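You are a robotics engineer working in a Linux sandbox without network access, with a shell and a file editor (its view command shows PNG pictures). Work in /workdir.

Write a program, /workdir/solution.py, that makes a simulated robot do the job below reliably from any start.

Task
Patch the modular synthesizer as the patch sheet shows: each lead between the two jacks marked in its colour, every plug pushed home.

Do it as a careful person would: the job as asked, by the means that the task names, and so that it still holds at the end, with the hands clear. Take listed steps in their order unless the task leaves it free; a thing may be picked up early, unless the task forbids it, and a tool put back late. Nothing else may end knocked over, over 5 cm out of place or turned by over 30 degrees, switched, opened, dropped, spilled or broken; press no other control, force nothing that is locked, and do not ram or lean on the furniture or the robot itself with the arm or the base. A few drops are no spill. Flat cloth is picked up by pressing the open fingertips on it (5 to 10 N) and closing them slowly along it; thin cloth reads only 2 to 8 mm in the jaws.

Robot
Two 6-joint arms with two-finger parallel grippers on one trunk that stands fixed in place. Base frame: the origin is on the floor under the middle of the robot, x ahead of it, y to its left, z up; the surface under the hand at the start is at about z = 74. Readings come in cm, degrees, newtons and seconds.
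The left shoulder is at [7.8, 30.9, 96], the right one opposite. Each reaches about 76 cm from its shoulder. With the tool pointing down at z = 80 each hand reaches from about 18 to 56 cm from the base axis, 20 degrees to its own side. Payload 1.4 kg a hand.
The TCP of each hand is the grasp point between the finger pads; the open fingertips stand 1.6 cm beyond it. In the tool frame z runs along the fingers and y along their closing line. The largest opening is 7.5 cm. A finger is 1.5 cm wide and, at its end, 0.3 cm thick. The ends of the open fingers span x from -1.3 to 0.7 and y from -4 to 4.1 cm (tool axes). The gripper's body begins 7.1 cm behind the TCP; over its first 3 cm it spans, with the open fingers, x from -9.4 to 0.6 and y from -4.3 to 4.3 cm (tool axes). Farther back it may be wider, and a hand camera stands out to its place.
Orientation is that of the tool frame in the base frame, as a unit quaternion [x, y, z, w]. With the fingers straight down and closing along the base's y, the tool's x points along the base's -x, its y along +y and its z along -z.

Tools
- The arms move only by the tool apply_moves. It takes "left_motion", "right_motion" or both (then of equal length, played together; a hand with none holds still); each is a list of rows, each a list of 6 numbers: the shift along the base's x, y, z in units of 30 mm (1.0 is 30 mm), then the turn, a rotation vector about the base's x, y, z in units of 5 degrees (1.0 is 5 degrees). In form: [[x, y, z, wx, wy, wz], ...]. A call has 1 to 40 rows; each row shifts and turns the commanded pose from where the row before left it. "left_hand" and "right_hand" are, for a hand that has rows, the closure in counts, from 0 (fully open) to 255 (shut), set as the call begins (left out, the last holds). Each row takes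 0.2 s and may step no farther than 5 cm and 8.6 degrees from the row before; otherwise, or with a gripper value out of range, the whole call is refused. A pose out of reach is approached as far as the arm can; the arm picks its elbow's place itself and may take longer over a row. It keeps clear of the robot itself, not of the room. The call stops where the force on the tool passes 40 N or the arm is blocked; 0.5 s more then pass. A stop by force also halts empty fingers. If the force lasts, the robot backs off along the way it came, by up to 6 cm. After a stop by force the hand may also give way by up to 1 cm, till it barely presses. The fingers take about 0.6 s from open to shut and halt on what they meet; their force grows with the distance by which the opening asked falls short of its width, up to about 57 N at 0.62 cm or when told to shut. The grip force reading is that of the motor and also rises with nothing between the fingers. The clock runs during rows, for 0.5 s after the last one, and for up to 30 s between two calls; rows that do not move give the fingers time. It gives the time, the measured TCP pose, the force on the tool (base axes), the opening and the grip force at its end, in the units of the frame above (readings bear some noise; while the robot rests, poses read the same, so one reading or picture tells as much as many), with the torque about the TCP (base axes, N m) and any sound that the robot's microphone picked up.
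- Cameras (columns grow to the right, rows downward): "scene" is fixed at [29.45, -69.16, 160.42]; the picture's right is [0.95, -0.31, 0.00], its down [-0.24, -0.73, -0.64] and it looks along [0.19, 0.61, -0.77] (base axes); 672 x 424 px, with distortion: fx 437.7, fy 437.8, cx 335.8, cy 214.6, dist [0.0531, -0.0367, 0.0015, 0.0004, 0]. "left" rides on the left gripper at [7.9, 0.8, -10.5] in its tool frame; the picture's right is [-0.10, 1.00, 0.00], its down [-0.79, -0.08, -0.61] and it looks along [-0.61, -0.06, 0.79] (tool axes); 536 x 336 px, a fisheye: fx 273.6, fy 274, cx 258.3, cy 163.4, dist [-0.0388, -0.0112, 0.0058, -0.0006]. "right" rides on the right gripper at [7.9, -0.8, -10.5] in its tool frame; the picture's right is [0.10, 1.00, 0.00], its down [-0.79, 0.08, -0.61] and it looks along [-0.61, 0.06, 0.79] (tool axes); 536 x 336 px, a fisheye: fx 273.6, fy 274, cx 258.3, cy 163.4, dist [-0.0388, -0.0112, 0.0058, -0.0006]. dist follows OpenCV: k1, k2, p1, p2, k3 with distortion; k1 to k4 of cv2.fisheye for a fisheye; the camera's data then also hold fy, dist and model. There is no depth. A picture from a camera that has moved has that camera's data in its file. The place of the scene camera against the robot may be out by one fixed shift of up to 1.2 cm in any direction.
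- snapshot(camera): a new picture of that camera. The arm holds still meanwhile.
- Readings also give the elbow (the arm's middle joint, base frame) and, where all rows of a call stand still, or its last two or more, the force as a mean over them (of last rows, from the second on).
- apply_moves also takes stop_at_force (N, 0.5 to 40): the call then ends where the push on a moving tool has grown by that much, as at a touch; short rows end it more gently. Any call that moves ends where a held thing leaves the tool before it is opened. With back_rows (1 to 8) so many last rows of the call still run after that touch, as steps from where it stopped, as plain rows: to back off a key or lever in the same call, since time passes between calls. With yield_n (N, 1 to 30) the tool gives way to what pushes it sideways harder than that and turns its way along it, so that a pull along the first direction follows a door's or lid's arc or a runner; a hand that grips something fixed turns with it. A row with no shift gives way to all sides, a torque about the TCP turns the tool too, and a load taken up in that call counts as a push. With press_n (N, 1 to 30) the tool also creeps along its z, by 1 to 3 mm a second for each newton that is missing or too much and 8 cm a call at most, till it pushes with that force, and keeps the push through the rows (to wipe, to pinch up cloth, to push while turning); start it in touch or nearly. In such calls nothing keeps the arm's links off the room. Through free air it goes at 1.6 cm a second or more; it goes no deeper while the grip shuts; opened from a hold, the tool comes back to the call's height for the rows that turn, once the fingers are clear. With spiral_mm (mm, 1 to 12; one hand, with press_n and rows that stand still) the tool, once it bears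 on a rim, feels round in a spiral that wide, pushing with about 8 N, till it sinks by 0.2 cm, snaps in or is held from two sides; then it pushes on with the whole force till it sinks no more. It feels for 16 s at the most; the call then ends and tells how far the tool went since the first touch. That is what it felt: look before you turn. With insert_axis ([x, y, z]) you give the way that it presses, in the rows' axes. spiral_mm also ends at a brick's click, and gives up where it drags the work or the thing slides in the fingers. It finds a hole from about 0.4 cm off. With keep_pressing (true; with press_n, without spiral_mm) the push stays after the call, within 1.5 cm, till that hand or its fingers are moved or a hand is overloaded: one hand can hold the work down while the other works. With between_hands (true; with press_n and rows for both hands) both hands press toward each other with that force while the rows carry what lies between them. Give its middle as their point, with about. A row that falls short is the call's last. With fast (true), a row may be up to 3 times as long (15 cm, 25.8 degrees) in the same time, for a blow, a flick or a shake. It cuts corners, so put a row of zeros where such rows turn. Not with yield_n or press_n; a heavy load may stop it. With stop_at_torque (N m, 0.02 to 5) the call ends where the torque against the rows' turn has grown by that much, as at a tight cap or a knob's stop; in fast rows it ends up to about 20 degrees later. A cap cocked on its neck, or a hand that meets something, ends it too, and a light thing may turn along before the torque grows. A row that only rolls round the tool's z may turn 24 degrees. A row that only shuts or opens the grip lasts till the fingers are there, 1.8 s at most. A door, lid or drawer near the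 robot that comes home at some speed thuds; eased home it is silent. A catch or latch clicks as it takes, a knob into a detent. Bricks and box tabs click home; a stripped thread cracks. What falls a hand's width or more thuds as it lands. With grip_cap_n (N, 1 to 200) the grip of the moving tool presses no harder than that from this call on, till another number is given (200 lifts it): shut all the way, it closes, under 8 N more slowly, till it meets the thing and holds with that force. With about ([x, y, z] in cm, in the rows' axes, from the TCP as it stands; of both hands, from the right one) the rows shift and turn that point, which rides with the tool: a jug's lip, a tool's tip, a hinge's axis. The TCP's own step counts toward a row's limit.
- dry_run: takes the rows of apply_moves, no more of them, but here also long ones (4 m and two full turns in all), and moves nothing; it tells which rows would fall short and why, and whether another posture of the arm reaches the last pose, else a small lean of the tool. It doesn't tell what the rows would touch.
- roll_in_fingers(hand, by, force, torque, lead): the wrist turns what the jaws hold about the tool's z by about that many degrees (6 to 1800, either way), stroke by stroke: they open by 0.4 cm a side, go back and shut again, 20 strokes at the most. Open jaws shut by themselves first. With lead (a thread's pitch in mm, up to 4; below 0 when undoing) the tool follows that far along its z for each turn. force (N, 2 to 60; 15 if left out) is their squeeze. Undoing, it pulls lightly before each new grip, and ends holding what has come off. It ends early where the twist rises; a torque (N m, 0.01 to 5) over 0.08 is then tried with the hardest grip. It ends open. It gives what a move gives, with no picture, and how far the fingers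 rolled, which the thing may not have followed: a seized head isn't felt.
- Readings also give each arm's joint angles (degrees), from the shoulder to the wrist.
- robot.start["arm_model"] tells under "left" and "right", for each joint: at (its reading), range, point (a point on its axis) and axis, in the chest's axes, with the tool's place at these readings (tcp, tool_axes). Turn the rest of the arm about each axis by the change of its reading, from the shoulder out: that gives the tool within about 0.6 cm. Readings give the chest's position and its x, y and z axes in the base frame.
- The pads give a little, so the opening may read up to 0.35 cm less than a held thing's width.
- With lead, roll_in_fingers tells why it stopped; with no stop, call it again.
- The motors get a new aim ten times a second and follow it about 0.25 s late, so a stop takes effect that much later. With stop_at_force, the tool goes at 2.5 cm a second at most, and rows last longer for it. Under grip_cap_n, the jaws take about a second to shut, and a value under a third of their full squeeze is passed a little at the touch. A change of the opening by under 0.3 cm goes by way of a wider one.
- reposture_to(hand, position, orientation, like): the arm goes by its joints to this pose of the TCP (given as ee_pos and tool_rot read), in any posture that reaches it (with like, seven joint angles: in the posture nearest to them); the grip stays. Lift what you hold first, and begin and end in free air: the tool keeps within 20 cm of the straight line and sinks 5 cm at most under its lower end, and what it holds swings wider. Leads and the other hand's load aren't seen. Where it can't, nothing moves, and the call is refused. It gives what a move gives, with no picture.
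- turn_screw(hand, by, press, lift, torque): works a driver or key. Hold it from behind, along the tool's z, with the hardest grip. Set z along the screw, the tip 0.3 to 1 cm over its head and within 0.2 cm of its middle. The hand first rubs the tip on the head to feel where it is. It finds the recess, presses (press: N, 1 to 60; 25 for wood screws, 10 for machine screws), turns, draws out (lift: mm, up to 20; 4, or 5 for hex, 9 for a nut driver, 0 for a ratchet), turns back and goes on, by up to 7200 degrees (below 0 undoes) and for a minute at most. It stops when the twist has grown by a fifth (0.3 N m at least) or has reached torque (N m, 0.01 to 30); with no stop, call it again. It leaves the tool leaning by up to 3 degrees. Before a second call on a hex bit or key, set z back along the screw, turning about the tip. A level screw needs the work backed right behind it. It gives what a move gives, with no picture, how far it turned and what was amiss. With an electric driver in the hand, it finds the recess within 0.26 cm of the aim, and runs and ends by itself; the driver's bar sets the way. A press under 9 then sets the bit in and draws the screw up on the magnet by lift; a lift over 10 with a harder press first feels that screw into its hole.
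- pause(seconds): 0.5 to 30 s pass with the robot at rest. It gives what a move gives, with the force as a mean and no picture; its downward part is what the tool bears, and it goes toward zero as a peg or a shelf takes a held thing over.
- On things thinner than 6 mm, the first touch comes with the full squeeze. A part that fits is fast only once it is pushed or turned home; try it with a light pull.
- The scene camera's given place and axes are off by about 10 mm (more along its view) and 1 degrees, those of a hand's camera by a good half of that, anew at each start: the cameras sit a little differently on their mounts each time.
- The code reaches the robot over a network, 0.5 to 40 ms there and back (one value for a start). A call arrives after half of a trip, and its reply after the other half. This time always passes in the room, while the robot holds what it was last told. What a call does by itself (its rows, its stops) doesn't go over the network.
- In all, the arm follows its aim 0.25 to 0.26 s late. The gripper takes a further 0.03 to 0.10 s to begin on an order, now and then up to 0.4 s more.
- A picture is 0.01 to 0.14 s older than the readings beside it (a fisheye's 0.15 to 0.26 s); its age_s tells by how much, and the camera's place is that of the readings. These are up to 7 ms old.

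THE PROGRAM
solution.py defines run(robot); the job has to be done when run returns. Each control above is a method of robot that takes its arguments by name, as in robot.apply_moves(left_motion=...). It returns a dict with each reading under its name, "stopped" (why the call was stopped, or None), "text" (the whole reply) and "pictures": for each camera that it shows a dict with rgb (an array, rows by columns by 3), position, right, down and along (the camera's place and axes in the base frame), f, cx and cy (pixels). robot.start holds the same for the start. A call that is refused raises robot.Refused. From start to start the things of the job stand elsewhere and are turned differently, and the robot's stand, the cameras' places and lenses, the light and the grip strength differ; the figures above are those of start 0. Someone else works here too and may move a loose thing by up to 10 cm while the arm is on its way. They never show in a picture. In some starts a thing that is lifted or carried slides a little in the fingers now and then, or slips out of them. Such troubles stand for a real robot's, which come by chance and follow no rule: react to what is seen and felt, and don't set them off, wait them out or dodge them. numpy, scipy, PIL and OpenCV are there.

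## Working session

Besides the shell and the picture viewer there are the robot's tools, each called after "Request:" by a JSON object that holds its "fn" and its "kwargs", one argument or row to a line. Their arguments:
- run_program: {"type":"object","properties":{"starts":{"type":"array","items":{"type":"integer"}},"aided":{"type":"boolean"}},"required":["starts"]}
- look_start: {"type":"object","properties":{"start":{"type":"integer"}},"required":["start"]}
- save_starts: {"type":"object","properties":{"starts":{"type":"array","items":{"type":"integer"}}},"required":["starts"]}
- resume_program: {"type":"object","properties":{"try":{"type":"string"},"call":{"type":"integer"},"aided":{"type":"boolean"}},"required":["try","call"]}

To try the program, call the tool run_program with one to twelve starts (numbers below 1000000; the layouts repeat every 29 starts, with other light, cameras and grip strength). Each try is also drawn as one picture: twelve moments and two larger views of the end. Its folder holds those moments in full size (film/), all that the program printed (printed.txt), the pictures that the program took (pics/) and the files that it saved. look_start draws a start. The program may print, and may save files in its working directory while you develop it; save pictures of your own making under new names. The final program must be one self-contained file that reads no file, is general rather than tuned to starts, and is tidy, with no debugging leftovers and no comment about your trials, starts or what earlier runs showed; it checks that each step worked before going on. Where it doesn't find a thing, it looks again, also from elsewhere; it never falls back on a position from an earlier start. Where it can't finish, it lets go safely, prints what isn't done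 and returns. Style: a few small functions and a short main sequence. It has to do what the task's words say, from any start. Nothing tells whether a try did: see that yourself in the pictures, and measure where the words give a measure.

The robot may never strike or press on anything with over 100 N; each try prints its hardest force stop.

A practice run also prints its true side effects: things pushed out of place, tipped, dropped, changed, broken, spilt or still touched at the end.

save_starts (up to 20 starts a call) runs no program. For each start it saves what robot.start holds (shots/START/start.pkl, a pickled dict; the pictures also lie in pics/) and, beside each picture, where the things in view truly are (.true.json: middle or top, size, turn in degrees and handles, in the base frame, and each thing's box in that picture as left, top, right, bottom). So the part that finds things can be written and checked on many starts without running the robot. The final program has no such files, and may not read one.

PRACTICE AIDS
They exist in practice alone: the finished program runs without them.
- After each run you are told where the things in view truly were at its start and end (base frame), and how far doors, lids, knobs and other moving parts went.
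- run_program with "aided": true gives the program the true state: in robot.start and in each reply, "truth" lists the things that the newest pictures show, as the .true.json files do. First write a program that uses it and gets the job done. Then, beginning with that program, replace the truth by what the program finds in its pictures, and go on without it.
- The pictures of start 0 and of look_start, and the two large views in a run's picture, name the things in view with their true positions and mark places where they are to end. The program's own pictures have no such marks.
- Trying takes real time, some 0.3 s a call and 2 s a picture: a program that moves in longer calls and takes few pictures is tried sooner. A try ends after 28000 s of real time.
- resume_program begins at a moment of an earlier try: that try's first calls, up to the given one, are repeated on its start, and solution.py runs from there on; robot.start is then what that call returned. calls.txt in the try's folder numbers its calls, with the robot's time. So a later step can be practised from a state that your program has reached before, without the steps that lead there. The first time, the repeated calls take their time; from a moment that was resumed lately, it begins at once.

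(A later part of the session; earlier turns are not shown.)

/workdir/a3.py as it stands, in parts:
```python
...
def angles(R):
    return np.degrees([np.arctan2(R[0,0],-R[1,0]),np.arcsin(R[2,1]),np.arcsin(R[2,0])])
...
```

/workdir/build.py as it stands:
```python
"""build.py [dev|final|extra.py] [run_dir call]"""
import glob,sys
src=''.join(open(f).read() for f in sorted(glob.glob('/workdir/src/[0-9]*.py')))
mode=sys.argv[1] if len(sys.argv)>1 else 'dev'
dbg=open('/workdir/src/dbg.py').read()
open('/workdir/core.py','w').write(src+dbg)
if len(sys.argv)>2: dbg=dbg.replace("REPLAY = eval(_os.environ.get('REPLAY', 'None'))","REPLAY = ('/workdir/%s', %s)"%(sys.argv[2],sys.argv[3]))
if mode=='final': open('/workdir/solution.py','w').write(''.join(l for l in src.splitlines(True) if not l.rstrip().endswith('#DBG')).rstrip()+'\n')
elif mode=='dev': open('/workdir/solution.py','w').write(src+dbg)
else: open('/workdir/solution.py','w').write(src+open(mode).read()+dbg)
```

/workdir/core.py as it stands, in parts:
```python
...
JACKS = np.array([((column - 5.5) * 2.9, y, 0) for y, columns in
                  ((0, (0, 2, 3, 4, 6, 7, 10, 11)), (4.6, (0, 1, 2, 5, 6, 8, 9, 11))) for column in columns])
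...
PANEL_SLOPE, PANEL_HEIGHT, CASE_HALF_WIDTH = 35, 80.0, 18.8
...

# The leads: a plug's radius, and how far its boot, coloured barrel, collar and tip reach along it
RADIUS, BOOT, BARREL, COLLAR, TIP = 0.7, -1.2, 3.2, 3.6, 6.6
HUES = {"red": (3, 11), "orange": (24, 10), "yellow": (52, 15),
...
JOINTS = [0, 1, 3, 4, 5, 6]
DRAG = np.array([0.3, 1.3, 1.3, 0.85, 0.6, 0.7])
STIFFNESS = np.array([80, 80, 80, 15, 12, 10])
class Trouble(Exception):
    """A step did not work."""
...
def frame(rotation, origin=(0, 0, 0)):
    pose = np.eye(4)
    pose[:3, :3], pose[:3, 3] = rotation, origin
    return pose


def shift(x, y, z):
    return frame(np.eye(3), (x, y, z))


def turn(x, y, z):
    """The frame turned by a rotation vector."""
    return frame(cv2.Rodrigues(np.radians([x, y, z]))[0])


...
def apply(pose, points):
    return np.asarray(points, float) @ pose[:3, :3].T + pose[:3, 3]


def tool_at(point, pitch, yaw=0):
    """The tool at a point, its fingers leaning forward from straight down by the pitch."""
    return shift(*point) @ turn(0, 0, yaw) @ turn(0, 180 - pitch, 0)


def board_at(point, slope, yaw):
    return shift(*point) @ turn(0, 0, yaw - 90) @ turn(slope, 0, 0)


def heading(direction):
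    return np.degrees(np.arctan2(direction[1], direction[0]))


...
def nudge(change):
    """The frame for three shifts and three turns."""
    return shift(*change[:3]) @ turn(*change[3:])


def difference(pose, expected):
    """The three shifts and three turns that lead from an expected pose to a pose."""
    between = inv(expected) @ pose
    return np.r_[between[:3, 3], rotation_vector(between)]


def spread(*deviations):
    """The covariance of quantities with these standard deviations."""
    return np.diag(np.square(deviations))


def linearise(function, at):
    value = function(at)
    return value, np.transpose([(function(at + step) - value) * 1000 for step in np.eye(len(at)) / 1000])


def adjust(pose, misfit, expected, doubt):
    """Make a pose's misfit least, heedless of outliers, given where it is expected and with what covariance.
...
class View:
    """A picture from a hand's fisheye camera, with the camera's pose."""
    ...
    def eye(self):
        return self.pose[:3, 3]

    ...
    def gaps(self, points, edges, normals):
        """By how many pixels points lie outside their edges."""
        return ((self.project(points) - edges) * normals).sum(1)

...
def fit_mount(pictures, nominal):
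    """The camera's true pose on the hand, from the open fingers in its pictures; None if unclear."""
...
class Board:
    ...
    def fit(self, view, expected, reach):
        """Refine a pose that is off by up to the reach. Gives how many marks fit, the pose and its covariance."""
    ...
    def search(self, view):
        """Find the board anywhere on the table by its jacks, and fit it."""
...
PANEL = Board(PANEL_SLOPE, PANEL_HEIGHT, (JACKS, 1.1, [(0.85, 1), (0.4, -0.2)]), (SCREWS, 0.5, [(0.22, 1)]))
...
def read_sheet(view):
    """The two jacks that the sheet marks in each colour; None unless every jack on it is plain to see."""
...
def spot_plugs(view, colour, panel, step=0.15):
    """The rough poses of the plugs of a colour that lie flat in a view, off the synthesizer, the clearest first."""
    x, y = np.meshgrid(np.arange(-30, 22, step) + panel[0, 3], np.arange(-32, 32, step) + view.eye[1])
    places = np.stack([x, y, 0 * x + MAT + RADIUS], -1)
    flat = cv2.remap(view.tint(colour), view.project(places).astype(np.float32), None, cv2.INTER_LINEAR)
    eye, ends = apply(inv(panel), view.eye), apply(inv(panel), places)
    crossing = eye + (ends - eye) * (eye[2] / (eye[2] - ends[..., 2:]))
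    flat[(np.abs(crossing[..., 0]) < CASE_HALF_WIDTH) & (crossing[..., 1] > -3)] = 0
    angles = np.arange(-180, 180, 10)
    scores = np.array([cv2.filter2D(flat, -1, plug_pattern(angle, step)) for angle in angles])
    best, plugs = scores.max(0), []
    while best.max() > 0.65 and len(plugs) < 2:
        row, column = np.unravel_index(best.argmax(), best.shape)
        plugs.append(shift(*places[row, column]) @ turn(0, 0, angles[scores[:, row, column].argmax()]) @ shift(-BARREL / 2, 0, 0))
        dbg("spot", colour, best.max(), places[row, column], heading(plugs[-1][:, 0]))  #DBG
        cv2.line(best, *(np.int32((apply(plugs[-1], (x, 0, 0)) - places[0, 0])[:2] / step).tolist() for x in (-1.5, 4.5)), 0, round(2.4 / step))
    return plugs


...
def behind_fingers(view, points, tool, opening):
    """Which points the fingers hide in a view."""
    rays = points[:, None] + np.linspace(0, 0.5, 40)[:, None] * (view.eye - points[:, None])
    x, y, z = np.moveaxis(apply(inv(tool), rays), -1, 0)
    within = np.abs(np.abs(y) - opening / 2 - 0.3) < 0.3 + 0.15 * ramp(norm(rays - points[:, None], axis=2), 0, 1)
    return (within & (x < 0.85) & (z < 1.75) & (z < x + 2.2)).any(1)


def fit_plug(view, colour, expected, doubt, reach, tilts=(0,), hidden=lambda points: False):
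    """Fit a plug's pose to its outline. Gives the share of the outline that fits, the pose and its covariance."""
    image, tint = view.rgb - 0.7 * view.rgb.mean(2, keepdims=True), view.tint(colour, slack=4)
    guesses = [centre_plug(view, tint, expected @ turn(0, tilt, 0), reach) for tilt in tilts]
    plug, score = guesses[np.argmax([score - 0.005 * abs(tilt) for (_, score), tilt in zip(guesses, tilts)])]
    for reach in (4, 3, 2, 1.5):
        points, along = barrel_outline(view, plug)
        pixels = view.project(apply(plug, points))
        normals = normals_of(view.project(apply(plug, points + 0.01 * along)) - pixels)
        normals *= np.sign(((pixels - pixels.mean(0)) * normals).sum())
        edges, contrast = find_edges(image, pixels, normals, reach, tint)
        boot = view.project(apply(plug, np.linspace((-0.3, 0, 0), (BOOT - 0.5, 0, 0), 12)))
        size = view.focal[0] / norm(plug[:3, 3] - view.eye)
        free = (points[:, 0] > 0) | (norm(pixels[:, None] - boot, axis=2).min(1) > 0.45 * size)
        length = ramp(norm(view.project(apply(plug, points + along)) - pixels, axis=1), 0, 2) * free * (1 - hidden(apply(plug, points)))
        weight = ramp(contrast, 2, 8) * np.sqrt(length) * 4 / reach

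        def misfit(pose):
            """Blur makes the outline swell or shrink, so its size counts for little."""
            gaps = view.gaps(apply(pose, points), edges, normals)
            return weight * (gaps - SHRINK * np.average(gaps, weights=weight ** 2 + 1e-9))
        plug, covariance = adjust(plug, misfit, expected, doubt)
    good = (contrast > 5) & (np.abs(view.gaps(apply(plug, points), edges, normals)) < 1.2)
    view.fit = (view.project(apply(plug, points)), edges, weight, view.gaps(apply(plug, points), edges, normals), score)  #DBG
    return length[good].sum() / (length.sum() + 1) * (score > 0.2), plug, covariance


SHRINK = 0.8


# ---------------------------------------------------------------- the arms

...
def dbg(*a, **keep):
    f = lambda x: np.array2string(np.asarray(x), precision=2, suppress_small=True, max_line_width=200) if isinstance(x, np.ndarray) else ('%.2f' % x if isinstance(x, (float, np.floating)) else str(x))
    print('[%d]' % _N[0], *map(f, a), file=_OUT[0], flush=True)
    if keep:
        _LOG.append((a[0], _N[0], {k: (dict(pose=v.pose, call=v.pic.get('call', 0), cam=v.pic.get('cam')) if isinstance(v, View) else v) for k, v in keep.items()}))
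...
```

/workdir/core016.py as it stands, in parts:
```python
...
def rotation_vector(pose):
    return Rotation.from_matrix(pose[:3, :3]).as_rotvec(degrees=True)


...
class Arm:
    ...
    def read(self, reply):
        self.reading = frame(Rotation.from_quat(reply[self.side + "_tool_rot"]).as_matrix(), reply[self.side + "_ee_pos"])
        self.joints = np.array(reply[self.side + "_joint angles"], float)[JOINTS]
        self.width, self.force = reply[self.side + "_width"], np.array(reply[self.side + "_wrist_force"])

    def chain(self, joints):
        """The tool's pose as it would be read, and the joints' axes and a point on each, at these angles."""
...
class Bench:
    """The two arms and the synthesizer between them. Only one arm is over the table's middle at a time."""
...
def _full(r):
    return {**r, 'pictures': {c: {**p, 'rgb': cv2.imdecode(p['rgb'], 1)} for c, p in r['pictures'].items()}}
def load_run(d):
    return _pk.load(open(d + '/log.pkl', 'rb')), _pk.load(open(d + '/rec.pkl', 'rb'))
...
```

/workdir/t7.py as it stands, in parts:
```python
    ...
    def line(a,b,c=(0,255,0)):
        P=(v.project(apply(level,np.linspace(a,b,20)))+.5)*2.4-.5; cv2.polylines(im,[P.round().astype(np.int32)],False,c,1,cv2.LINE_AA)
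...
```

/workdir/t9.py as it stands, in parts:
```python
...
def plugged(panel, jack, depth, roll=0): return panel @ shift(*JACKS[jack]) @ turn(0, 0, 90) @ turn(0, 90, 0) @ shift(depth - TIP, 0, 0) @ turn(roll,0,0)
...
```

```bash
cd /workdir && python3 - <<'EOF'
from core016 import *
from core016 import _full
class R: pass
for d in ('runs/016_start0','runs/016_start1'):
    log,rec=load_run(d); r=R(); r.start=_full(rec[0][2]); b=Bench(r)
    for a in b.arms:
        E=[]
        for k,kw,rep in rec:
            if k=='apply_moves' and a.side+'_motion' in kw:
                a.read(rep); T=a.chain(a.joints)[0]; E.append(np.r_[(a.reading-T)[:3,3],rotation_vector(a.reading@inv(T))])
        E=np.array(E); print(a.side,len(E),E.mean(0).round(2),E.std(0).round(2),abs(E).max(0).round(2))
print(rec[3][2].keys()); print(rec[3][2]['text'][-300:])
EOF
```

```text
left 118 [-0.    0.01 -0.02 -0.01 -0.    0.02] [0.02 0.02 0.02 0.06 0.06 0.06] [0.07 0.08 0.08 0.16 0.18 0.15]
right 146 [ 0.    0.01 -0.02 -0.   -0.    0.01] [0.02 0.02 0.02 0.05 0.07 0.06] [0.06 0.06 0.07 0.17 0.16 0.21]
left 53 [-0.    0.02  0.   -0.01 -0.01 -0.  ] [0.02 0.03 0.03 0.05 0.06 0.06] [0.05 0.07 0.06 0.14 0.15 0.15]
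right 12 [-0.01  0.03 -0.01  0.01  0.01  0.02] [0.02 0.02 0.03 0.05 0.06 0.08] [0.04 0.07 0.05 0.09 0.09 0.14]
dict_keys(['stopped', 'text', 'taken', 'truth', 'pictures'])
taken
```

```bash
cd /workdir
python3 - <<'EOF'
s=open('src/1_geometry.py').read()
s=s.replace("RADIUS, BOOT, BARREL, COLLAR, TIP = 0.7, -1.2, 3.2, 3.6, 6.6","RADIUS, BOOT, BARREL, TIP = 0.7, -1.2, 3.05, 6.6")
s=s.replace("how far its boot, coloured barrel, collar and tip reach along it","how far its boot, coloured barrel and tip reach along it")
s=s.replace("DRAG = np.array([0.3, 1.3, 1.3, 0.85, 0.6, 0.7])","DRAG = np.array([0.3, 1.15, 0.85, 0.65, 0.55, 0.6])")
open('src/1_geometry.py','w').write(s)
s=open('src/3_plugs.py').read()
a=s.index("\n        def misfit(pose):"); b=s.index("    good = (contrast > 5)")
s=s[:a]+"        plug, covariance = adjust(plug, lambda pose: weight * view.gaps(apply(pose, points), edges, normals), expected, doubt)\n"+s[b:]
s=s.replace("\n\nSHRINK = 0.8\n","")
s=s.replace('''"""The rough poses of the plugs of a colour that lie flat in a view, off the synthesizer, the clearest first."""''','''"""The score and rough pose of the plugs of a colour that lie flat in a view, off the synthesizer."""''')
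s=s.replace('''    while best.max() > 0.65 and len(plugs) < 2:
        row, column = np.unravel_index(best.argmax(), best.shape)
        plugs.append(shift(*places[row, column]) @ turn(0, 0, angles[scores[:, row, column].argmax()]) @ shift(-BARREL / 2, 0, 0))
        dbg("spot", colour, best.max(), places[row, column], heading(plugs[-1][:, 0]))  #DBG
        cv2.line(best, *(np.int32((apply(plugs[-1], (x, 0, 0)) - places[0, 0])[:2] / step).tolist() for x in (-1.5, 4.5)), 0, round(2.4 / step))
''','''    while best.max() > 0.6 and len(plugs) < 3:
        row, column = np.unravel_index(best.argmax(), best.shape)
        plug = shift(*places[row, column]) @ turn(0, 0, angles[scores[:, row, column].argmax()]) @ shift(-BARREL / 2, 0, 0)
        plugs.append((best.max(), plug))
        dbg("spot", colour, best.max(), places[row, column], heading(plug[:, 0]))  #DBG
        cv2.line(best, *(np.int32((apply(plug, (x, 0, 0)) - places[0, 0])[:2] / step).tolist() for x in (-1.5, 4.5)), 0, round(2.4 / step))
''')
open('src/3_plugs.py','w').write(s)
EOF
cat > src/4_arm.py <<'EOF'


# ---------------------------------------------------------------- the arms

class Arm:
    """One arm, steered by its joints so that their friction can be allowed for.

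    Its errors are an offset of each joint's reading and a shift of its base. The sight of the panel tells them.
    """

    def __init__(self, robot, side):
        self.robot, self.side, start = robot, side, robot.start
        model, chest = start["arm_model"][side], frame(np.transpose(start["chest axes"]), start["chest position"])
        self.zero, self.limits, points, axes = (np.array(model[key], float)[JOINTS] for key in ("at", "range", "point", "axis"))
        self.points, self.axes = apply(chest, points), axes / norm(axes, axis=1, keepdims=True) @ chest[:3, :3].T
        self.home = chest @ frame(Rotation.from_matrix(np.transpose(model["tool_axes"])).as_matrix(), model["tcp"])
        self.outward = 1 if side == "left" else -1
        self.errors, self.doubt = np.zeros(9), spread(2, 1.5, 1.5, 2.5, 3.5, 2.5, 1.5, 1.5, 0.6)
        self.read(start)
        self.aim, self.drag, self.bias = self.joints, DRAG, np.zeros(6)
        self.pictures = [start["pictures"][side]]
        axes = Rotation.from_matrix(np.transpose([self.pictures[0][key] for key in ("right", "down", "along")]))
        self.mount = inv(self.pose) @ frame(axes.as_matrix(), self.pictures[0]["position"])

    @property
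    def pose(self):
        return self.chain(self.joints, self.errors)[0]

    def read(self, reply):
        self.joints, self.width = np.array(reply[self.side + "_joint angles"], float)[JOINTS], reply[self.side + "_width"]
        self.force = np.array(reply[self.side + "_wrist_force"])  #DBG

    def chain(self, joints, errors=np.zeros(9)):
        """The tool's pose, and the joints' axes and a point on each, at these readings."""
        link, axes, points = shift(*errors[6:]), [], []
        for axis, point, angle in zip(self.axes, self.points, np.radians(joints + errors[:6] - self.zero)):
            axes.append(link[:3, :3] @ axis)
            points.append(apply(link, point))
            rotation = cv2.Rodrigues(axis * angle)[0]
            link = link @ frame(rotation, point - rotation @ point)
        return link @ self.home, np.array(axes), np.array(points)

    def correct(self, pose, doubt):
        """Learn the errors from where the tool is seen to be (a Kalman filter). False if that is not credible."""
        errors, prior = self.errors, self.doubt + spread(*[0.12] * 6, 0.02, 0.02, 0.02)
        for _ in range(3):
            miss, slope = linearise(lambda errors: difference(self.chain(self.joints, errors)[0], pose), errors)
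            miss = miss + slope @ (self.errors - errors)
            trust = inv(slope @ prior @ slope.T + doubt + spread(0.1, 0.1, 0.1, 0.3, 0.3, 0.3))
            errors = self.errors - prior @ slope.T @ trust @ miss
        dbg("  errors", self.side, errors, "miss", miss, "chi", miss @ trust @ miss)  #DBG
        if miss @ trust @ miss > 60:
            return False
        self.errors, self.doubt = errors, prior - prior @ slope.T @ trust @ slope @ prior
        return True

    def solve(self, pose, margin=1.5):
        """The joint readings that reach a pose, or None."""
        joints = np.array([heading(pose[:3, 3] - self.points[0]) * self.axes[0, 2], 30, 70, 40, 90, 0])
        for _ in range(30):
            tool, axes, points = self.chain(joints, self.errors)
            miss = np.r_[pose[:3, 3] - tool[:3, 3], 20 * np.radians(rotation_vector(pose @ inv(tool)))]
            if norm(miss) < 0.003:
                return joints
            jacobian = np.c_[np.cross(axes, tool[:3, 3] - points), 20 * axes].T
            step = np.degrees(np.linalg.solve(jacobian.T @ jacobian + np.eye(6), jacobian.T @ miss))
            joints = self.within(joints + step * min(1, 25 / np.abs(step).max()), margin)
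        return None

    def within(self, joints, margin=0.5):
        return np.clip(joints, self.limits[:, 0] + margin, self.limits[:, 1] - margin)

    def reaches(self, *poses):
        return all(self.solve(pose, margin=5) is not None for pose in poses)

    def rows(self, start, end, pace):
        """Rows that turn the joints evenly from one aim to another, by at most the pace (cm) each."""
        count = 1
        while True:
            poses = [self.chain(joints)[0] for joints in np.linspace(start, end, count + 1)]
            rows = np.array([np.r_[(after - before)[:3, 3] / 3, rotation_vector(after @ inv(before)) / 5]
                             for before, after in zip(poses, poses[1:])])
            excess = max(norm(rows[:, :3], axis=1).max(), norm(rows[:, 3:], axis=1).max()) * 3 / pace
            if excess <= 1:
                return rows.tolist()
            count = int(np.ceil(count * excess))

    def send(self, rows, aim, opening=None):
        """Play rows that end at an aim, and let the arm come to rest. Gives the text of the reply."""
        hand = {} if opening is None else {self.side + "_hand": int(np.clip(round(255 - opening * 34.2), 0, 255))}
        rows = rows + [[0] * 6] * 2
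        for first in range(0, len(rows), 40):
            reply = self.robot.apply_moves(**{self.side + "_motion": rows[first:first + 40]}, **hand)
            self.read(reply)
            if reply["stopped"] or "out of reach" in reply["text"]:
                self.aim = self.joints
                raise Trouble(f"the {self.side} arm stopped short")
        self.aim = aim
        return reply["text"]

    def aim_at(self, joints, pace=1.5):
        return self.send(self.rows(self.aim, self.within(joints), pace), self.within(joints))

    def move(self, *poses, pace=3.5, opening=None, free=True):
        """Go through the poses, aiming each joint beyond its goal by as much as it will trail. Free moves teach how much."""
        rows, aim, goal = [], self.aim, self.joints
        for pose in poses:
            start, goal = goal, self.solve(pose)
            if goal is None:
                raise Trouble(f"the {self.side} arm cannot reach {pose[:3, 3].round()}")
            way = np.sign(goal - start) * (np.abs(goal - start) > 0.06)
            lag = np.where(way == 0, aim - start, self.bias + way * self.drag)
            if len(poses) == 1:
                rows, aim = self.rows(aim, self.within(start + lag), 4.5), self.within(start + lag)
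            rows, aim = rows + self.rows(aim, self.within(goal + lag), pace), self.within(goal + lag)
        self.send(rows, aim, opening)
        surprise = np.clip(goal - self.joints, -0.5, 0.5) * (np.abs(goal - start) > 0.3) * free / max(pace - 1.5, 1)
        self.bias, self.drag = self.bias + 0.2 * surprise, self.drag + 0.1 * way * surprise
        dbg("  move", self.side, len(rows), self.pose[:3, 3], "err", (self.pose - poses[-1])[:3, 3], rotation_vector(self.pose @ inv(poses[-1])), "dq", goal - start, "qerr", self.joints - goal, "F", self.force, "w", self.width, step=(self.side, pace, goal - start, aim - self.joints, self.joints - goal, free))  #DBG

    def trim(self, point, line):
        """Bring a point of the tool onto the x axis of a frame by two wrist joints, which do not stick as the others do."""
        for _ in range(5):
            tool, axes, points = self.chain(self.joints, self.errors)
            miss = apply(inv(line) @ tool, point)[1:]
            dbg("  trim", miss, (self.aim - self.joints)[3:5])  #DBG
            if norm(miss) < 0.08:
                return
            step = np.zeros(6)
            step[3:5] = -np.degrees(np.linalg.solve((np.cross(axes, apply(tool, point) - points)[3:5] @ line[:3, 1:3]).T, miss))
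            slack = np.maximum(0.6 * self.drag - np.sign(step) * (self.aim - self.joints - self.bias), 0)
            self.aim_at(self.aim + (np.abs(step) > 0.1) * (np.clip(step, -3, 3) + np.sign(step) * slack))

    def press(self, joints, point, force):
        """Aim as far beyond these joint readings as makes a force at a point. Gives the text of the reply."""
        _, axes, points = self.chain(joints, self.errors)
        return self.aim_at(joints + np.degrees(np.cross(axes, (point - points) / 100) @ force / STIFFNESS))

    def grip(self, opening):
        self.send([[0] * 6] * 2, self.aim, opening)

    def holds_plug(self):
        return 1.0 < self.width < 1.6

    def snapshot(self):
        return self.robot.snapshot(camera=self.side)["pictures"][self.side]
EOF
cat > src/5_bench.py <<'EOF'


# ---------------------------------------------------------------- the bench

def hand_points(opening):
    """Points on the hull of the hand and its camera (tool axes)."""
    corners = [(0.7, 1.6), (-0.4, 1.6), (-1.8, 0), (-4, -2.2), (-6, -3.7), (-9.4, -4.5), (-9.4, -18), (0.7, -18), (0.7, -7), (0.7, 1.6)]
    x, z = np.vstack([np.linspace(start, end, 8) for start, end in zip(corners, corners[1:])]).T
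    y = np.where(z < -4.4, 4.3, opening / 2 + np.interp(z, [-4, -2, 0, 1.6], [1.97, 1.1, 0.52, 0.3]))
    camera = list(product((7, 10), (-2, 2), (-12.5, -10)))
    return np.vstack([np.c_[x, side * y, z] for side in (-1, -0.5, 0, 0.5, 1)] + [camera])


class Bench:
    """The two arms and the synthesizer between them. Only one arm is over the table's middle at a time."""

    def __init__(self, robot):
        self.left, self.right = self.arms = Arm(robot, "left"), Arm(robot, "right")
        self.busy, self.panel, self.level = self.right, None, None
        self.plugged = {}

    def park(self, arm):
        arm.move(tool_at((25, 52 * arm.outward, 100), 5, 25 * arm.outward), pace=4.5)

    def take(self, arm):
        if arm is not self.busy:
            self.park(self.busy)
        self.busy = arm
        return arm

    def set_panel(self, seen, tcp):
        """Fix where the panel stands, from how it looks from a hand whose place is read better than its tilt."""
        level = seen @ inv(board_at((0, 0, 0), PANEL_SLOPE, 0))
        turned = turn(0, 0, heading(level[:, 0]))
        x, y, _ = tcp - apply(turned @ inv(level), tcp)
        self.level = shift(x, y, 0) @ turned
        self.panel = self.level @ board_at((0, 0, PANEL_HEIGHT), PANEL_SLOPE, 0)
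        dbg("panel", self.panel[:3, 3], heading(self.level[:, 0]), panel=self.panel)  #DBG

    def locate(self, arm, view, search):
        """Correct an arm and its view by the panel. The view's panel is where that then seems to be, or None."""
        count, seen, doubt = (0, None, None) if self.panel is None else PANEL.fit(view, self.panel, 3 if search else 1.5)
        if search and count < 18:
            count, seen, doubt = PANEL.search(view)
        dbg("  marks", count)  #DBG
        view.panel = None
        if count < (18 if search else 10):
            return view
        if self.panel is None:
            self.set_panel(seen, arm.pose[:3, 3])
        hand = inv(seen) @ arm.pose
        _, slope = linearise(lambda change: difference(inv(nudge(change)) @ hand, hand), np.zeros(6))
        if not arm.correct(self.panel @ hand, slope @ doubt @ slope.T):
            if not search or count < 24:
                return view
            self.set_panel(seen, arm.pose[:3, 3])
        view.pose, view.panel = arm.pose @ arm.mount, arm.pose @ inv(hand)
        return view

    def look(self, arm, search=False):
        return self.locate(arm, View(arm.snapshot(), arm.pose @ arm.mount), search)

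    def look_at(self, ahead, aside):
        """Look down at a place on the table, given from the middle of the panel's lower row, with a hand that can."""
        for pitch, arm in product((10, 15, 20, 25, 30), (self.busy, *self.arms)):
            pose = tool_at(apply(self.level, (ahead - 23 * np.tan(np.radians(pitch + 18)), aside, 99)), pitch)
            if arm.reaches(pose):
                self.take(arm).move(pose, opening=7.5)
                return self.look(arm, search=True)
        return None

    def clearance(self, tool, opening, plugs=True):
        """How far the hand is from the synthesizer's case, its knobs and (if asked) the plugs in its panel."""
        points = apply(tool, hand_points(opening))
        (x, y, z), ahead = apply(inv(self.panel), points).T, apply(inv(self.level), points)[:, 0]
        boxes = [(np.abs(x) - CASE_HALF_WIDTH, z - 0.3, -3 - ahead, ahead - 18), (np.abs(x) - 16, z - 1.6, -z, np.abs(y - 11.9) - 1.3),
                 (np.abs(x) - 17, z - 5, -z, np.abs(y - 2.3) - 3.3)]
        return np.max(boxes[:2 + plugs], axis=1).min()


def survey(bench, arm):
    """Find the camera's true place on a hand, and the panel from there."""
    middle = 12 if bench.panel is None else bench.panel[1, 3]
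    for x, aside, pitch in ((28, 0, 10), (22, 14, 5), (33, 4, 15), (20, 6, 5), (30, 26, 10), (26, 36, 10)):
        y = arm.outward * (max(arm.outward * middle, -2) + aside)
        bench.take(arm).move(tool_at((x, y, 99), pitch), opening=7.5)
        arm.pictures.append(arm.snapshot())
        mount = fit_mount(arm.pictures, arm.mount)
        if mount is not None:
            arm.mount = mount
            if bench.locate(arm, View(arm.pictures[-1], arm.pose @ mount), search=True).panel is not None:
                return
    raise Trouble(f"the {arm.side} hand does not find the panel")


def read_patch(bench):
    """Read the sheet that stands behind the synthesizer."""
    arm = bench.take(bench.left)
    for ahead, aside, pitch in ((7, 3, 48), (5, 10, 52), (10, 14, 55), (8, -6, 55), (3, 20, 42), (12, 6, 42)):
        pose = tool_at(apply(bench.level, (ahead, aside, 107)), pitch)
        if arm.reaches(pose):
            arm.move(pose)
            patch = read_sheet(View(arm.snapshot(), arm.pose @ arm.mount))
            if patch:
                return patch
    raise Trouble("the patch sheet cannot be read")
EOF
cat > src/6_job.py <<'EOF'


# ---------------------------------------------------------------- the job

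def grasp_pose(pitch, along=-0.15, below=0.8):
    """The tool on a plug, with the fingertips so far below its axis."""
    return tool_at((along, 0, 1.6 * np.cos(np.radians(pitch)) + 0.7 * np.sin(np.radians(pitch)) - below), pitch)


PICK_PITCH, PICK_OPENING, LOOSE = 48, 3.2, 2.4
CARRY_GRASP, PUSH_GRASP = grasp_pose(PICK_PITCH, below=0.55), grasp_pose(66, 0.1, 0.7)


def approach(roll):
    """The poses by which the hand comes down on a lying plug (plug axes)."""
    grasp = grasp_pose(PICK_PITCH, below=0.8 - abs(roll) / 60)
    return [turn(roll, 0, 0) @ pose for pose in (tool_at((-6, 0, 10), 30), tool_at((-2, 0, 5.5), 40), shift(0, 0, 1.8) @ grasp, grasp)]


def lying(plug):
    return shift(*plug[:3, 3]) @ turn(0, 0, heading(plug[:, 0]))


def socket(panel, jack, roll):
    """The frame at the mouth of a jack, its x pointing in."""
    return panel @ shift(*JACKS[jack]) @ turn(0, 0, 90) @ turn(0, 90, 0) @ turn(roll, 0, 0)


def seated(mouth, depth, lean=0):
    """The pose of a plug whose tip is so deep in a jack."""
    return mouth @ shift(depth, 0, 0) @ turn(0, -lean, 0) @ shift(-TIP, 0, 0)


def find_plug(bench, colour, side, missed):
    """Look for a loose plug of a colour, first on the side (1 left, -1 right) where it should be. Inner ones go first."""
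    faint = []
    for ahead, aside in ((4, 30 * side), (-4, 18 * side), (-6, 0), (12, 42 * side), (-4, -18 * side), (6, -31 * side)):
        view = bench.look_at(ahead, aside)
        spots = [] if view is None else [(score, plug) for score, plug in spot_plugs(view, colour, bench.panel)
                                         if sum(norm((plug - place)[:3, 3]) < 2.5 for place in missed) < 2]
        dbg("lookout", colour, bench.busy.side, len(spots), v=view)  #DBG
        clear = [plug for score, plug in spots if score > 0.85]
        if clear:
            return min(clear, key=lambda plug: abs(apply(inv(bench.level), plug[:3, 3])[1]))
        faint += spots
    if not faint:
        raise Trouble(f"no loose {colour} plug is to be seen")
    return max(faint, key=lambda spot: spot[0])[1]


def plan(bench, plug, jacks):
    """The arm, jack, and rolls about the plug's axis at the pick and at the jack, that suit a plug best; or None."""
    options = []
    for arm in bench.arms:
        picks = (roll for roll in sorted(range(-20, 21, 5), key=abs)
                 if min(bench.clearance(plug @ pose, PICK_OPENING) for pose in approach(roll)) > 0.3
                 and arm.reaches(*(plug @ pose for pose in approach(roll)[::3])))
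        pick_roll = next(picks, None)
        if pick_roll is None:
            continue
        for rank, jack in enumerate(sorted(jacks, key=lambda jack: norm(apply(bench.panel, JACKS[jack]) - plug[:3, 3]))):
            rolls = (roll for roll in range(0, -61 * arm.outward, -5 * arm.outward)
                     if arm.reaches(*(seated(socket(bench.panel, jack, roll), depth) @ grasp for depth, grasp in (
                         (1, grasp_pose(PICK_PITCH - 2)), (-10, grasp_pose(PICK_PITCH - 2)), (3, PUSH_GRASP)))))
            roll = next(rolls, None)
            if roll is not None:
                options.append((abs(roll) + 2 * abs(pick_roll) + 60 * rank + 4 * (arm is not bench.busy), arm, jack, pick_roll, roll))
    dbg("plan", [(cost, arm.side, int(jack), a, b) for cost, arm, jack, a, b in options])  #DBG
    return min(options, key=lambda option: option[0])[1:] if options else None


def pick(bench, arm, colour, plug, poses):
    """Come down on a plug by sight, through two poses to look from and two more, and grasp it."""
    arm.move(shift(0, 0, 9) @ plug @ poses[0], plug @ poses[0], opening=PICK_OPENING)
    doubt = spread(1.5, 1.5, 0.6, 0.5, 3, 8)
    for reach, onward in ((2, poses[1:2]), (1, poses[2:])):
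        view = bench.look(arm)
        share, plug, doubt = fit_plug(view, colour, plug, doubt + spread(0.15, 0.15, 0.15, 0.3, 0.5, 0.5), reach)
        dbg("plug", share, plug[:3, 3], difference(plug, lying(plug))[3:], heading(plug[:, 0]), v=view, plug=plug, tool=arm.pose, colour=colour)  #DBG
        if share < 0.55:
            raise Trouble(f"the {colour} plug is not where it was")
        arm.move(*(lying(plug) @ pose for pose in onward), pace=2, free=len(onward) == 1)
    arm.grip(0)
    if not arm.holds_plug():
        raise Trouble(f"the fingers missed the {colour} plug")


def watch_plug(bench, arm, colour, jack, roll, held):
    """See how the plug sits in the hand and where the jack's mouth is; what is hidden is taken to be as it was."""
    if not arm.holds_plug():
        raise Trouble(f"the {colour} plug has slipped out")
    view = bench.look(arm)
    share, plug, _ = fit_plug(view, colour, arm.pose @ inv(CARRY_GRASP), spread(0.5, 0.05, 0.3, 0.5, 8, 0.7), 0.6, range(-16, 17, 4),
                              lambda points: behind_fingers(view, points, arm.pose, arm.width))
    held, mouth = inv(arm.pose) @ plug if share > 0.6 else held, socket(bench.panel if view.panel is None else view.panel, jack, roll)
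    grasp = inv(plug) @ arm.pose  #DBG
    dbg("held", share, view.panel is not None, arm.width, grasp[:3, 3], np.degrees(np.arcsin(grasp[0, [2, 1]])), "tip", apply(inv(mouth) @ arm.pose @ held, (TIP, 0, 0)), v=view, tool=arm.pose, plug=plug, colour=colour, width=arm.width)  #DBG
    return held, mouth


def insert(bench, arm, colour, jack, roll):
    """Carry the plug over and guide its tip into the jack as far as it goes lightly. Gives its pose there."""
    held, mouth, lifted = inv(CARRY_GRASP), socket(bench.panel, jack, roll), shift(0, 0, 5) @ arm.pose
    arm.move(lifted, shift(-5, 0, 95 - lifted[2, 3]) @ lifted @ turn(0, 10, 0),
             *(seated(mouth, depth) @ CARRY_GRASP for depth in (-10, -5.5)), pace=2.5)
    held, mouth = watch_plug(bench, arm, colour, jack, roll, held)
    for probe in ((0, 0), (0, 0), (0, 0.25), (0, -0.25), (0.25, 0), (-0.25, 0), (0, 0.5), (0, -0.5)):
        lean = next((lean for lean in range(0, 12, 2) if bench.clearance(seated(mouth, 1.4, lean) @ inv(held), LOOSE, False) > 0.3), 12)
        dbg("try", probe, lean)  #DBG
        arm.move(seated(mouth @ shift(0, *probe), -0.9, lean) @ inv(held), pace=1.5)
        held, mouth = watch_plug(bench, arm, colour, jack, roll, held)
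        arm.trim(apply(held, (TIP, 0, 0)), mouth @ shift(0, *probe))
        for aim in (1.8, 2.5):
            depth = apply(inv(mouth) @ arm.pose @ held, (TIP, 0, 0))[0]
            arm.move(shift(*(aim - depth) * mouth[:3, 0]) @ arm.pose, pace=0.8, free=False)
            held, mouth = watch_plug(bench, arm, colour, jack, roll, held)
            depth, *off = apply(inv(mouth) @ arm.pose @ held, (TIP, 0, 0))
            if depth < aim - 0.35:
                break
        if depth > 0.55 and norm(np.subtract(off, probe)) < 0.35:
            return seated(mouth, np.clip(depth, 1.1, 2))
        arm.move(shift(*-1.5 * mouth[:3, 0]) @ arm.pose, pace=1.5, free=False)
    raise Trouble(f"the {colour} plug does not find its jack")


def push_home(bench, arm, colour, jack, plug):
    """Take the plug more from behind, so that the hand clears the knobs, and push until it snaps in."""
    arm.aim_at(arm.joints)
    arm.grip(LOOSE)
    arm.move(plug @ PUSH_GRASP, pace=1.5)
    view = bench.look(arm)  #DBG
    dbg("regrip", difference(arm.pose @ inv(PUSH_GRASP), plug), v=view, tool=arm.pose, plug=plug, colour=colour)  #DBG
    arm.grip(0)
    if not arm.holds_plug():
        raise Trouble(f"the {colour} plug did not stay in its jack")
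    joints, snapped = arm.joints, False
    for force in (24, 36, 44, 50, 56):
        snapped = "snap" in arm.press(joints, apply(bench.panel, JACKS[jack]), -force * bench.panel[:3, 2])
        dbg("push", force, snapped, difference(arm.pose @ inv(PUSH_GRASP), plug), arm.force, arm.width)  #DBG
        if snapped:
            break
    arm.aim_at(arm.joints, pace=3)
    arm.grip(LOOSE)
    away = arm.pose @ inv(PUSH_GRASP)
    arm.move(away @ shift(-2, 0, 2) @ PUSH_GRASP, away @ shift(-13, 0, 4) @ PUSH_GRASP, pace=2.5)
    if not snapped:
        raise Trouble(f"the {colour} plug did not snap in")


def patch_lead(bench, colour, jacks, side):
    missed = []
    for _ in range(5):
        empty = [jack for jack in jacks if jack not in bench.plugged]
        if not empty:
            return
        try:
            plug = find_plug(bench, colour, side, missed)
            missed.append(plug)
            choice = plan(bench, plug, empty)
            if choice is None:
                dbg("TROUBLE no plan")  #DBG
                return
            arm, jack, pick_roll, roll = choice
            pick(bench, bench.take(arm), colour, plug, approach(pick_roll))
            push_home(bench, arm, colour, jack, insert(bench, arm, colour, jack, roll))
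            bench.plugged[jack] = colour
            dbg("HOME", colour, jack)  #DBG
        except Trouble as trouble:
            print(trouble)
            dbg("TROUBLE", trouble)  #DBG
            arm = bench.busy
            arm.grip(LOOSE)
            arm.move(shift(-4, 0, max(98 - arm.pose[2, 3], 0)) @ arm.pose)
            if "seen" in str(trouble):
                return


def run(robot):
    bench = Bench(robot)
    survey(bench, bench.left)
    patch = read_patch(bench)
    dbg("patch", patch)  #DBG
    survey(bench, bench.right)
    places = {}
    for side in (-1, 1):
        view = bench.look_at(4, 30 * side)
        for colour in patch:
            for score, plug in spot_plugs(view, colour, bench.panel)[:1]:
                places[colour] = apply(inv(bench.level), plug[:3, 3])[1]
    dbg("places", places)  #DBG
    for colour in sorted(patch, key=lambda colour: (JACKS[patch[colour], 1].min(), abs(places.get(colour, 99)))):
        patch_lead(bench, colour, patch[colour], 1 if places.get(colour, 1) > 0 else -1)
    bench.park(bench.busy)
    print(len(bench.plugged), "plugs are home")
EOF
python3 build.py dev && cat > t22.py <<'EOF'
# EKF check on recorded snapshots of an old run
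from t3 import *
from core import _full
import core,time
L=[]; core.dbg=lambda *a,**k:L.append(a)
for d in sys.argv[1:]:
    log,rec=load_run(d); r=R(); r.start=_full(rec[0][2]); b=Bench(r); done=set(); lastq={}; t0=time.time(); cnt=0
    for n,(k,kw,rep) in enumerate(rec[:260]):
        if k=='apply_moves':
            for a in b.arms: a.read(rep)
        if k!='snapshot': continue
        a=b.left if kw['camera']=='left' else b.right; pic=_full(rep)['pictures'][a.side]
        if a.side not in done: a.pictures.append(pic); a.mount=fit_mount(a.pictures,a.mount); done.add(a.side)
        if a.side in lastq and abs(a.joints-lastq[a.side]).max()<3 or n==5: continue
        lastq[a.side]=a.joints; L.clear(); v=b.locate(a,View(pic,a.pose@a.mount),a.pose[2,3]>97); cnt+=1
        e=[l for l in L if l[0]=='  errors']
        if cnt<30 or not e or e[0][6]>15: print(n,a.side[0],a.pose[:3,3].round(),[l[1] for l in L if l[0]=='  marks'],*((e[0][4].round(1),round(e[0][6])) if e else ()))
    print(time.time()-t0,cnt,b.left.errors.round(1),b.right.errors.round(1))
EOF
python3 t22.py runs/016_start0
```

```text
3 l [28. 12. 99.] [33] [-0.   0.  -0.1 -0.  -2.4  0. ] 1
8 r [28. -1. 99.] [33] [ 0.6  1.7 -0.3 -2.8 -0.7  2.9] 2
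10 r [ 34. -29.  99.] [36] [ 0.8 -0.5 -0.2  0.8 -0.5 -0.7] 6
13 l [36. 31. 99.] [37] [-0.4 -0.   0.3 -0.2  0.3  0.3] 4
17 l [42. 26. 84.] [25] [-0.3 -0.2  0.1  0.5 -0.5  0.3] 5
19 l [47. 24. 80.] [10] [ 0.1 -0.  -0.2 -0.1 -0.  -0. ] 1
21 l [48. 24. 78.] [0]
26 l [34.  8. 94.] [24] [ 0.5  0.1 -0.1 -0.1  1.1  0.1] 13
28 l [37.  8. 89.] [24] [-0.1  0.2 -0.1  0.4  0.1 -0.1] 3
30 l [38.  8. 87.] [26] [-0.1  0.2  0.  -0.  -0.  -0.1] 2
34 l [39.  8. 85.] [24] [ 0.   0.   0.   0.2  0.1 -0. ] 0
38 l [39.  8. 84.] [25] [-0.1 -0.2 -0.1  0.2 -0.8 -0. ] 5
49 l [36. 31. 99.] [35] [-0.1  0.2  0.2 -0.1  0.3  0.2] 4
51 l [32. 22. 85.] [19] [-0.2 -0.2 -0.1  0.2 -0.3 -0.2] 2
53 l [38. 22. 80.] [15] [ 0.   0.3 -0.1 -0.4  0.1 -0.1] 4
55 l [38. 23. 78.] [10] [ 0.  -0.  -0.2 -0.1 -0.1  0.1] 3
60 l [34. -0. 94.] [25] [ 0.3 -0.2 -0.1  0.2  0.9  0.1] 10
62 l [36. -0. 90.] [23] [-0.1  0.1 -0.1  0.2  0.5 -0.2] 2
64 l [37. -0. 89.] [24] [-0.   0.1 -0.  -0.   0.3 -0. ] 1
68 l [39. -1. 87.] [23] [-0.  -0.  -0.1  0.2  0.2  0.1] 1
72 l [39. -0. 83.] [26] [-0.1 -0.2 -0.   0.1 -0.8  0.1] 6
77 l [35. 31. 99.] [34] [-0.   0.2  0.4 -0.1  0.4  0.4] 10
80 r [27. -9. 84.] [26] [-0.4  0.2  0.2 -0.2 -0.5 -0.2] 7
100 r [ 34. -29.  99.] [34] [ 0.1 -0.2  0.1  0.8  0.6  0.4] 8
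102 r [ 44. -41.  84.] [15] [-0.4  0.  -0.1  0.6 -0.7 -0.5] 7
104 r [ 47. -41.  80.] [0]
106 r [ 48. -41.  77.] [0]
111 r [ 32. -12.  95.] [25] [ 0.4 -0.1  0.   0.2  1.1  0.1] 11
113 r [ 35. -12.  89.] [27] [ 0.  -0.2  0.1 -0.1  0.3  0.1] 2
139 r [ 38. -31.  84.] [0]
141 r [ 41. -35.  81.] [0]
143 r [ 42. -37.  78.] [0]
202 r [ 47. -23.  77.] [0]
212 r [ 47. -24.  77.] [0]
222 r [ 47. -23.  77.] [0]
232 r [ 47. -23.  77.] [0]
242 r [ 47. -24.  77.] [0]
251 l [47. 32. 80.] [0]
253 l [47. 32. 78.] [0]
8.758671522140503 72 [-1.9  0.1  0.7  0.7 -1.4 -1.3  0.4 -1.   0.3] [ 1.9 -0.3  1.4  2.   0.7 -0.2  2.4 -1.1  0.3]
```

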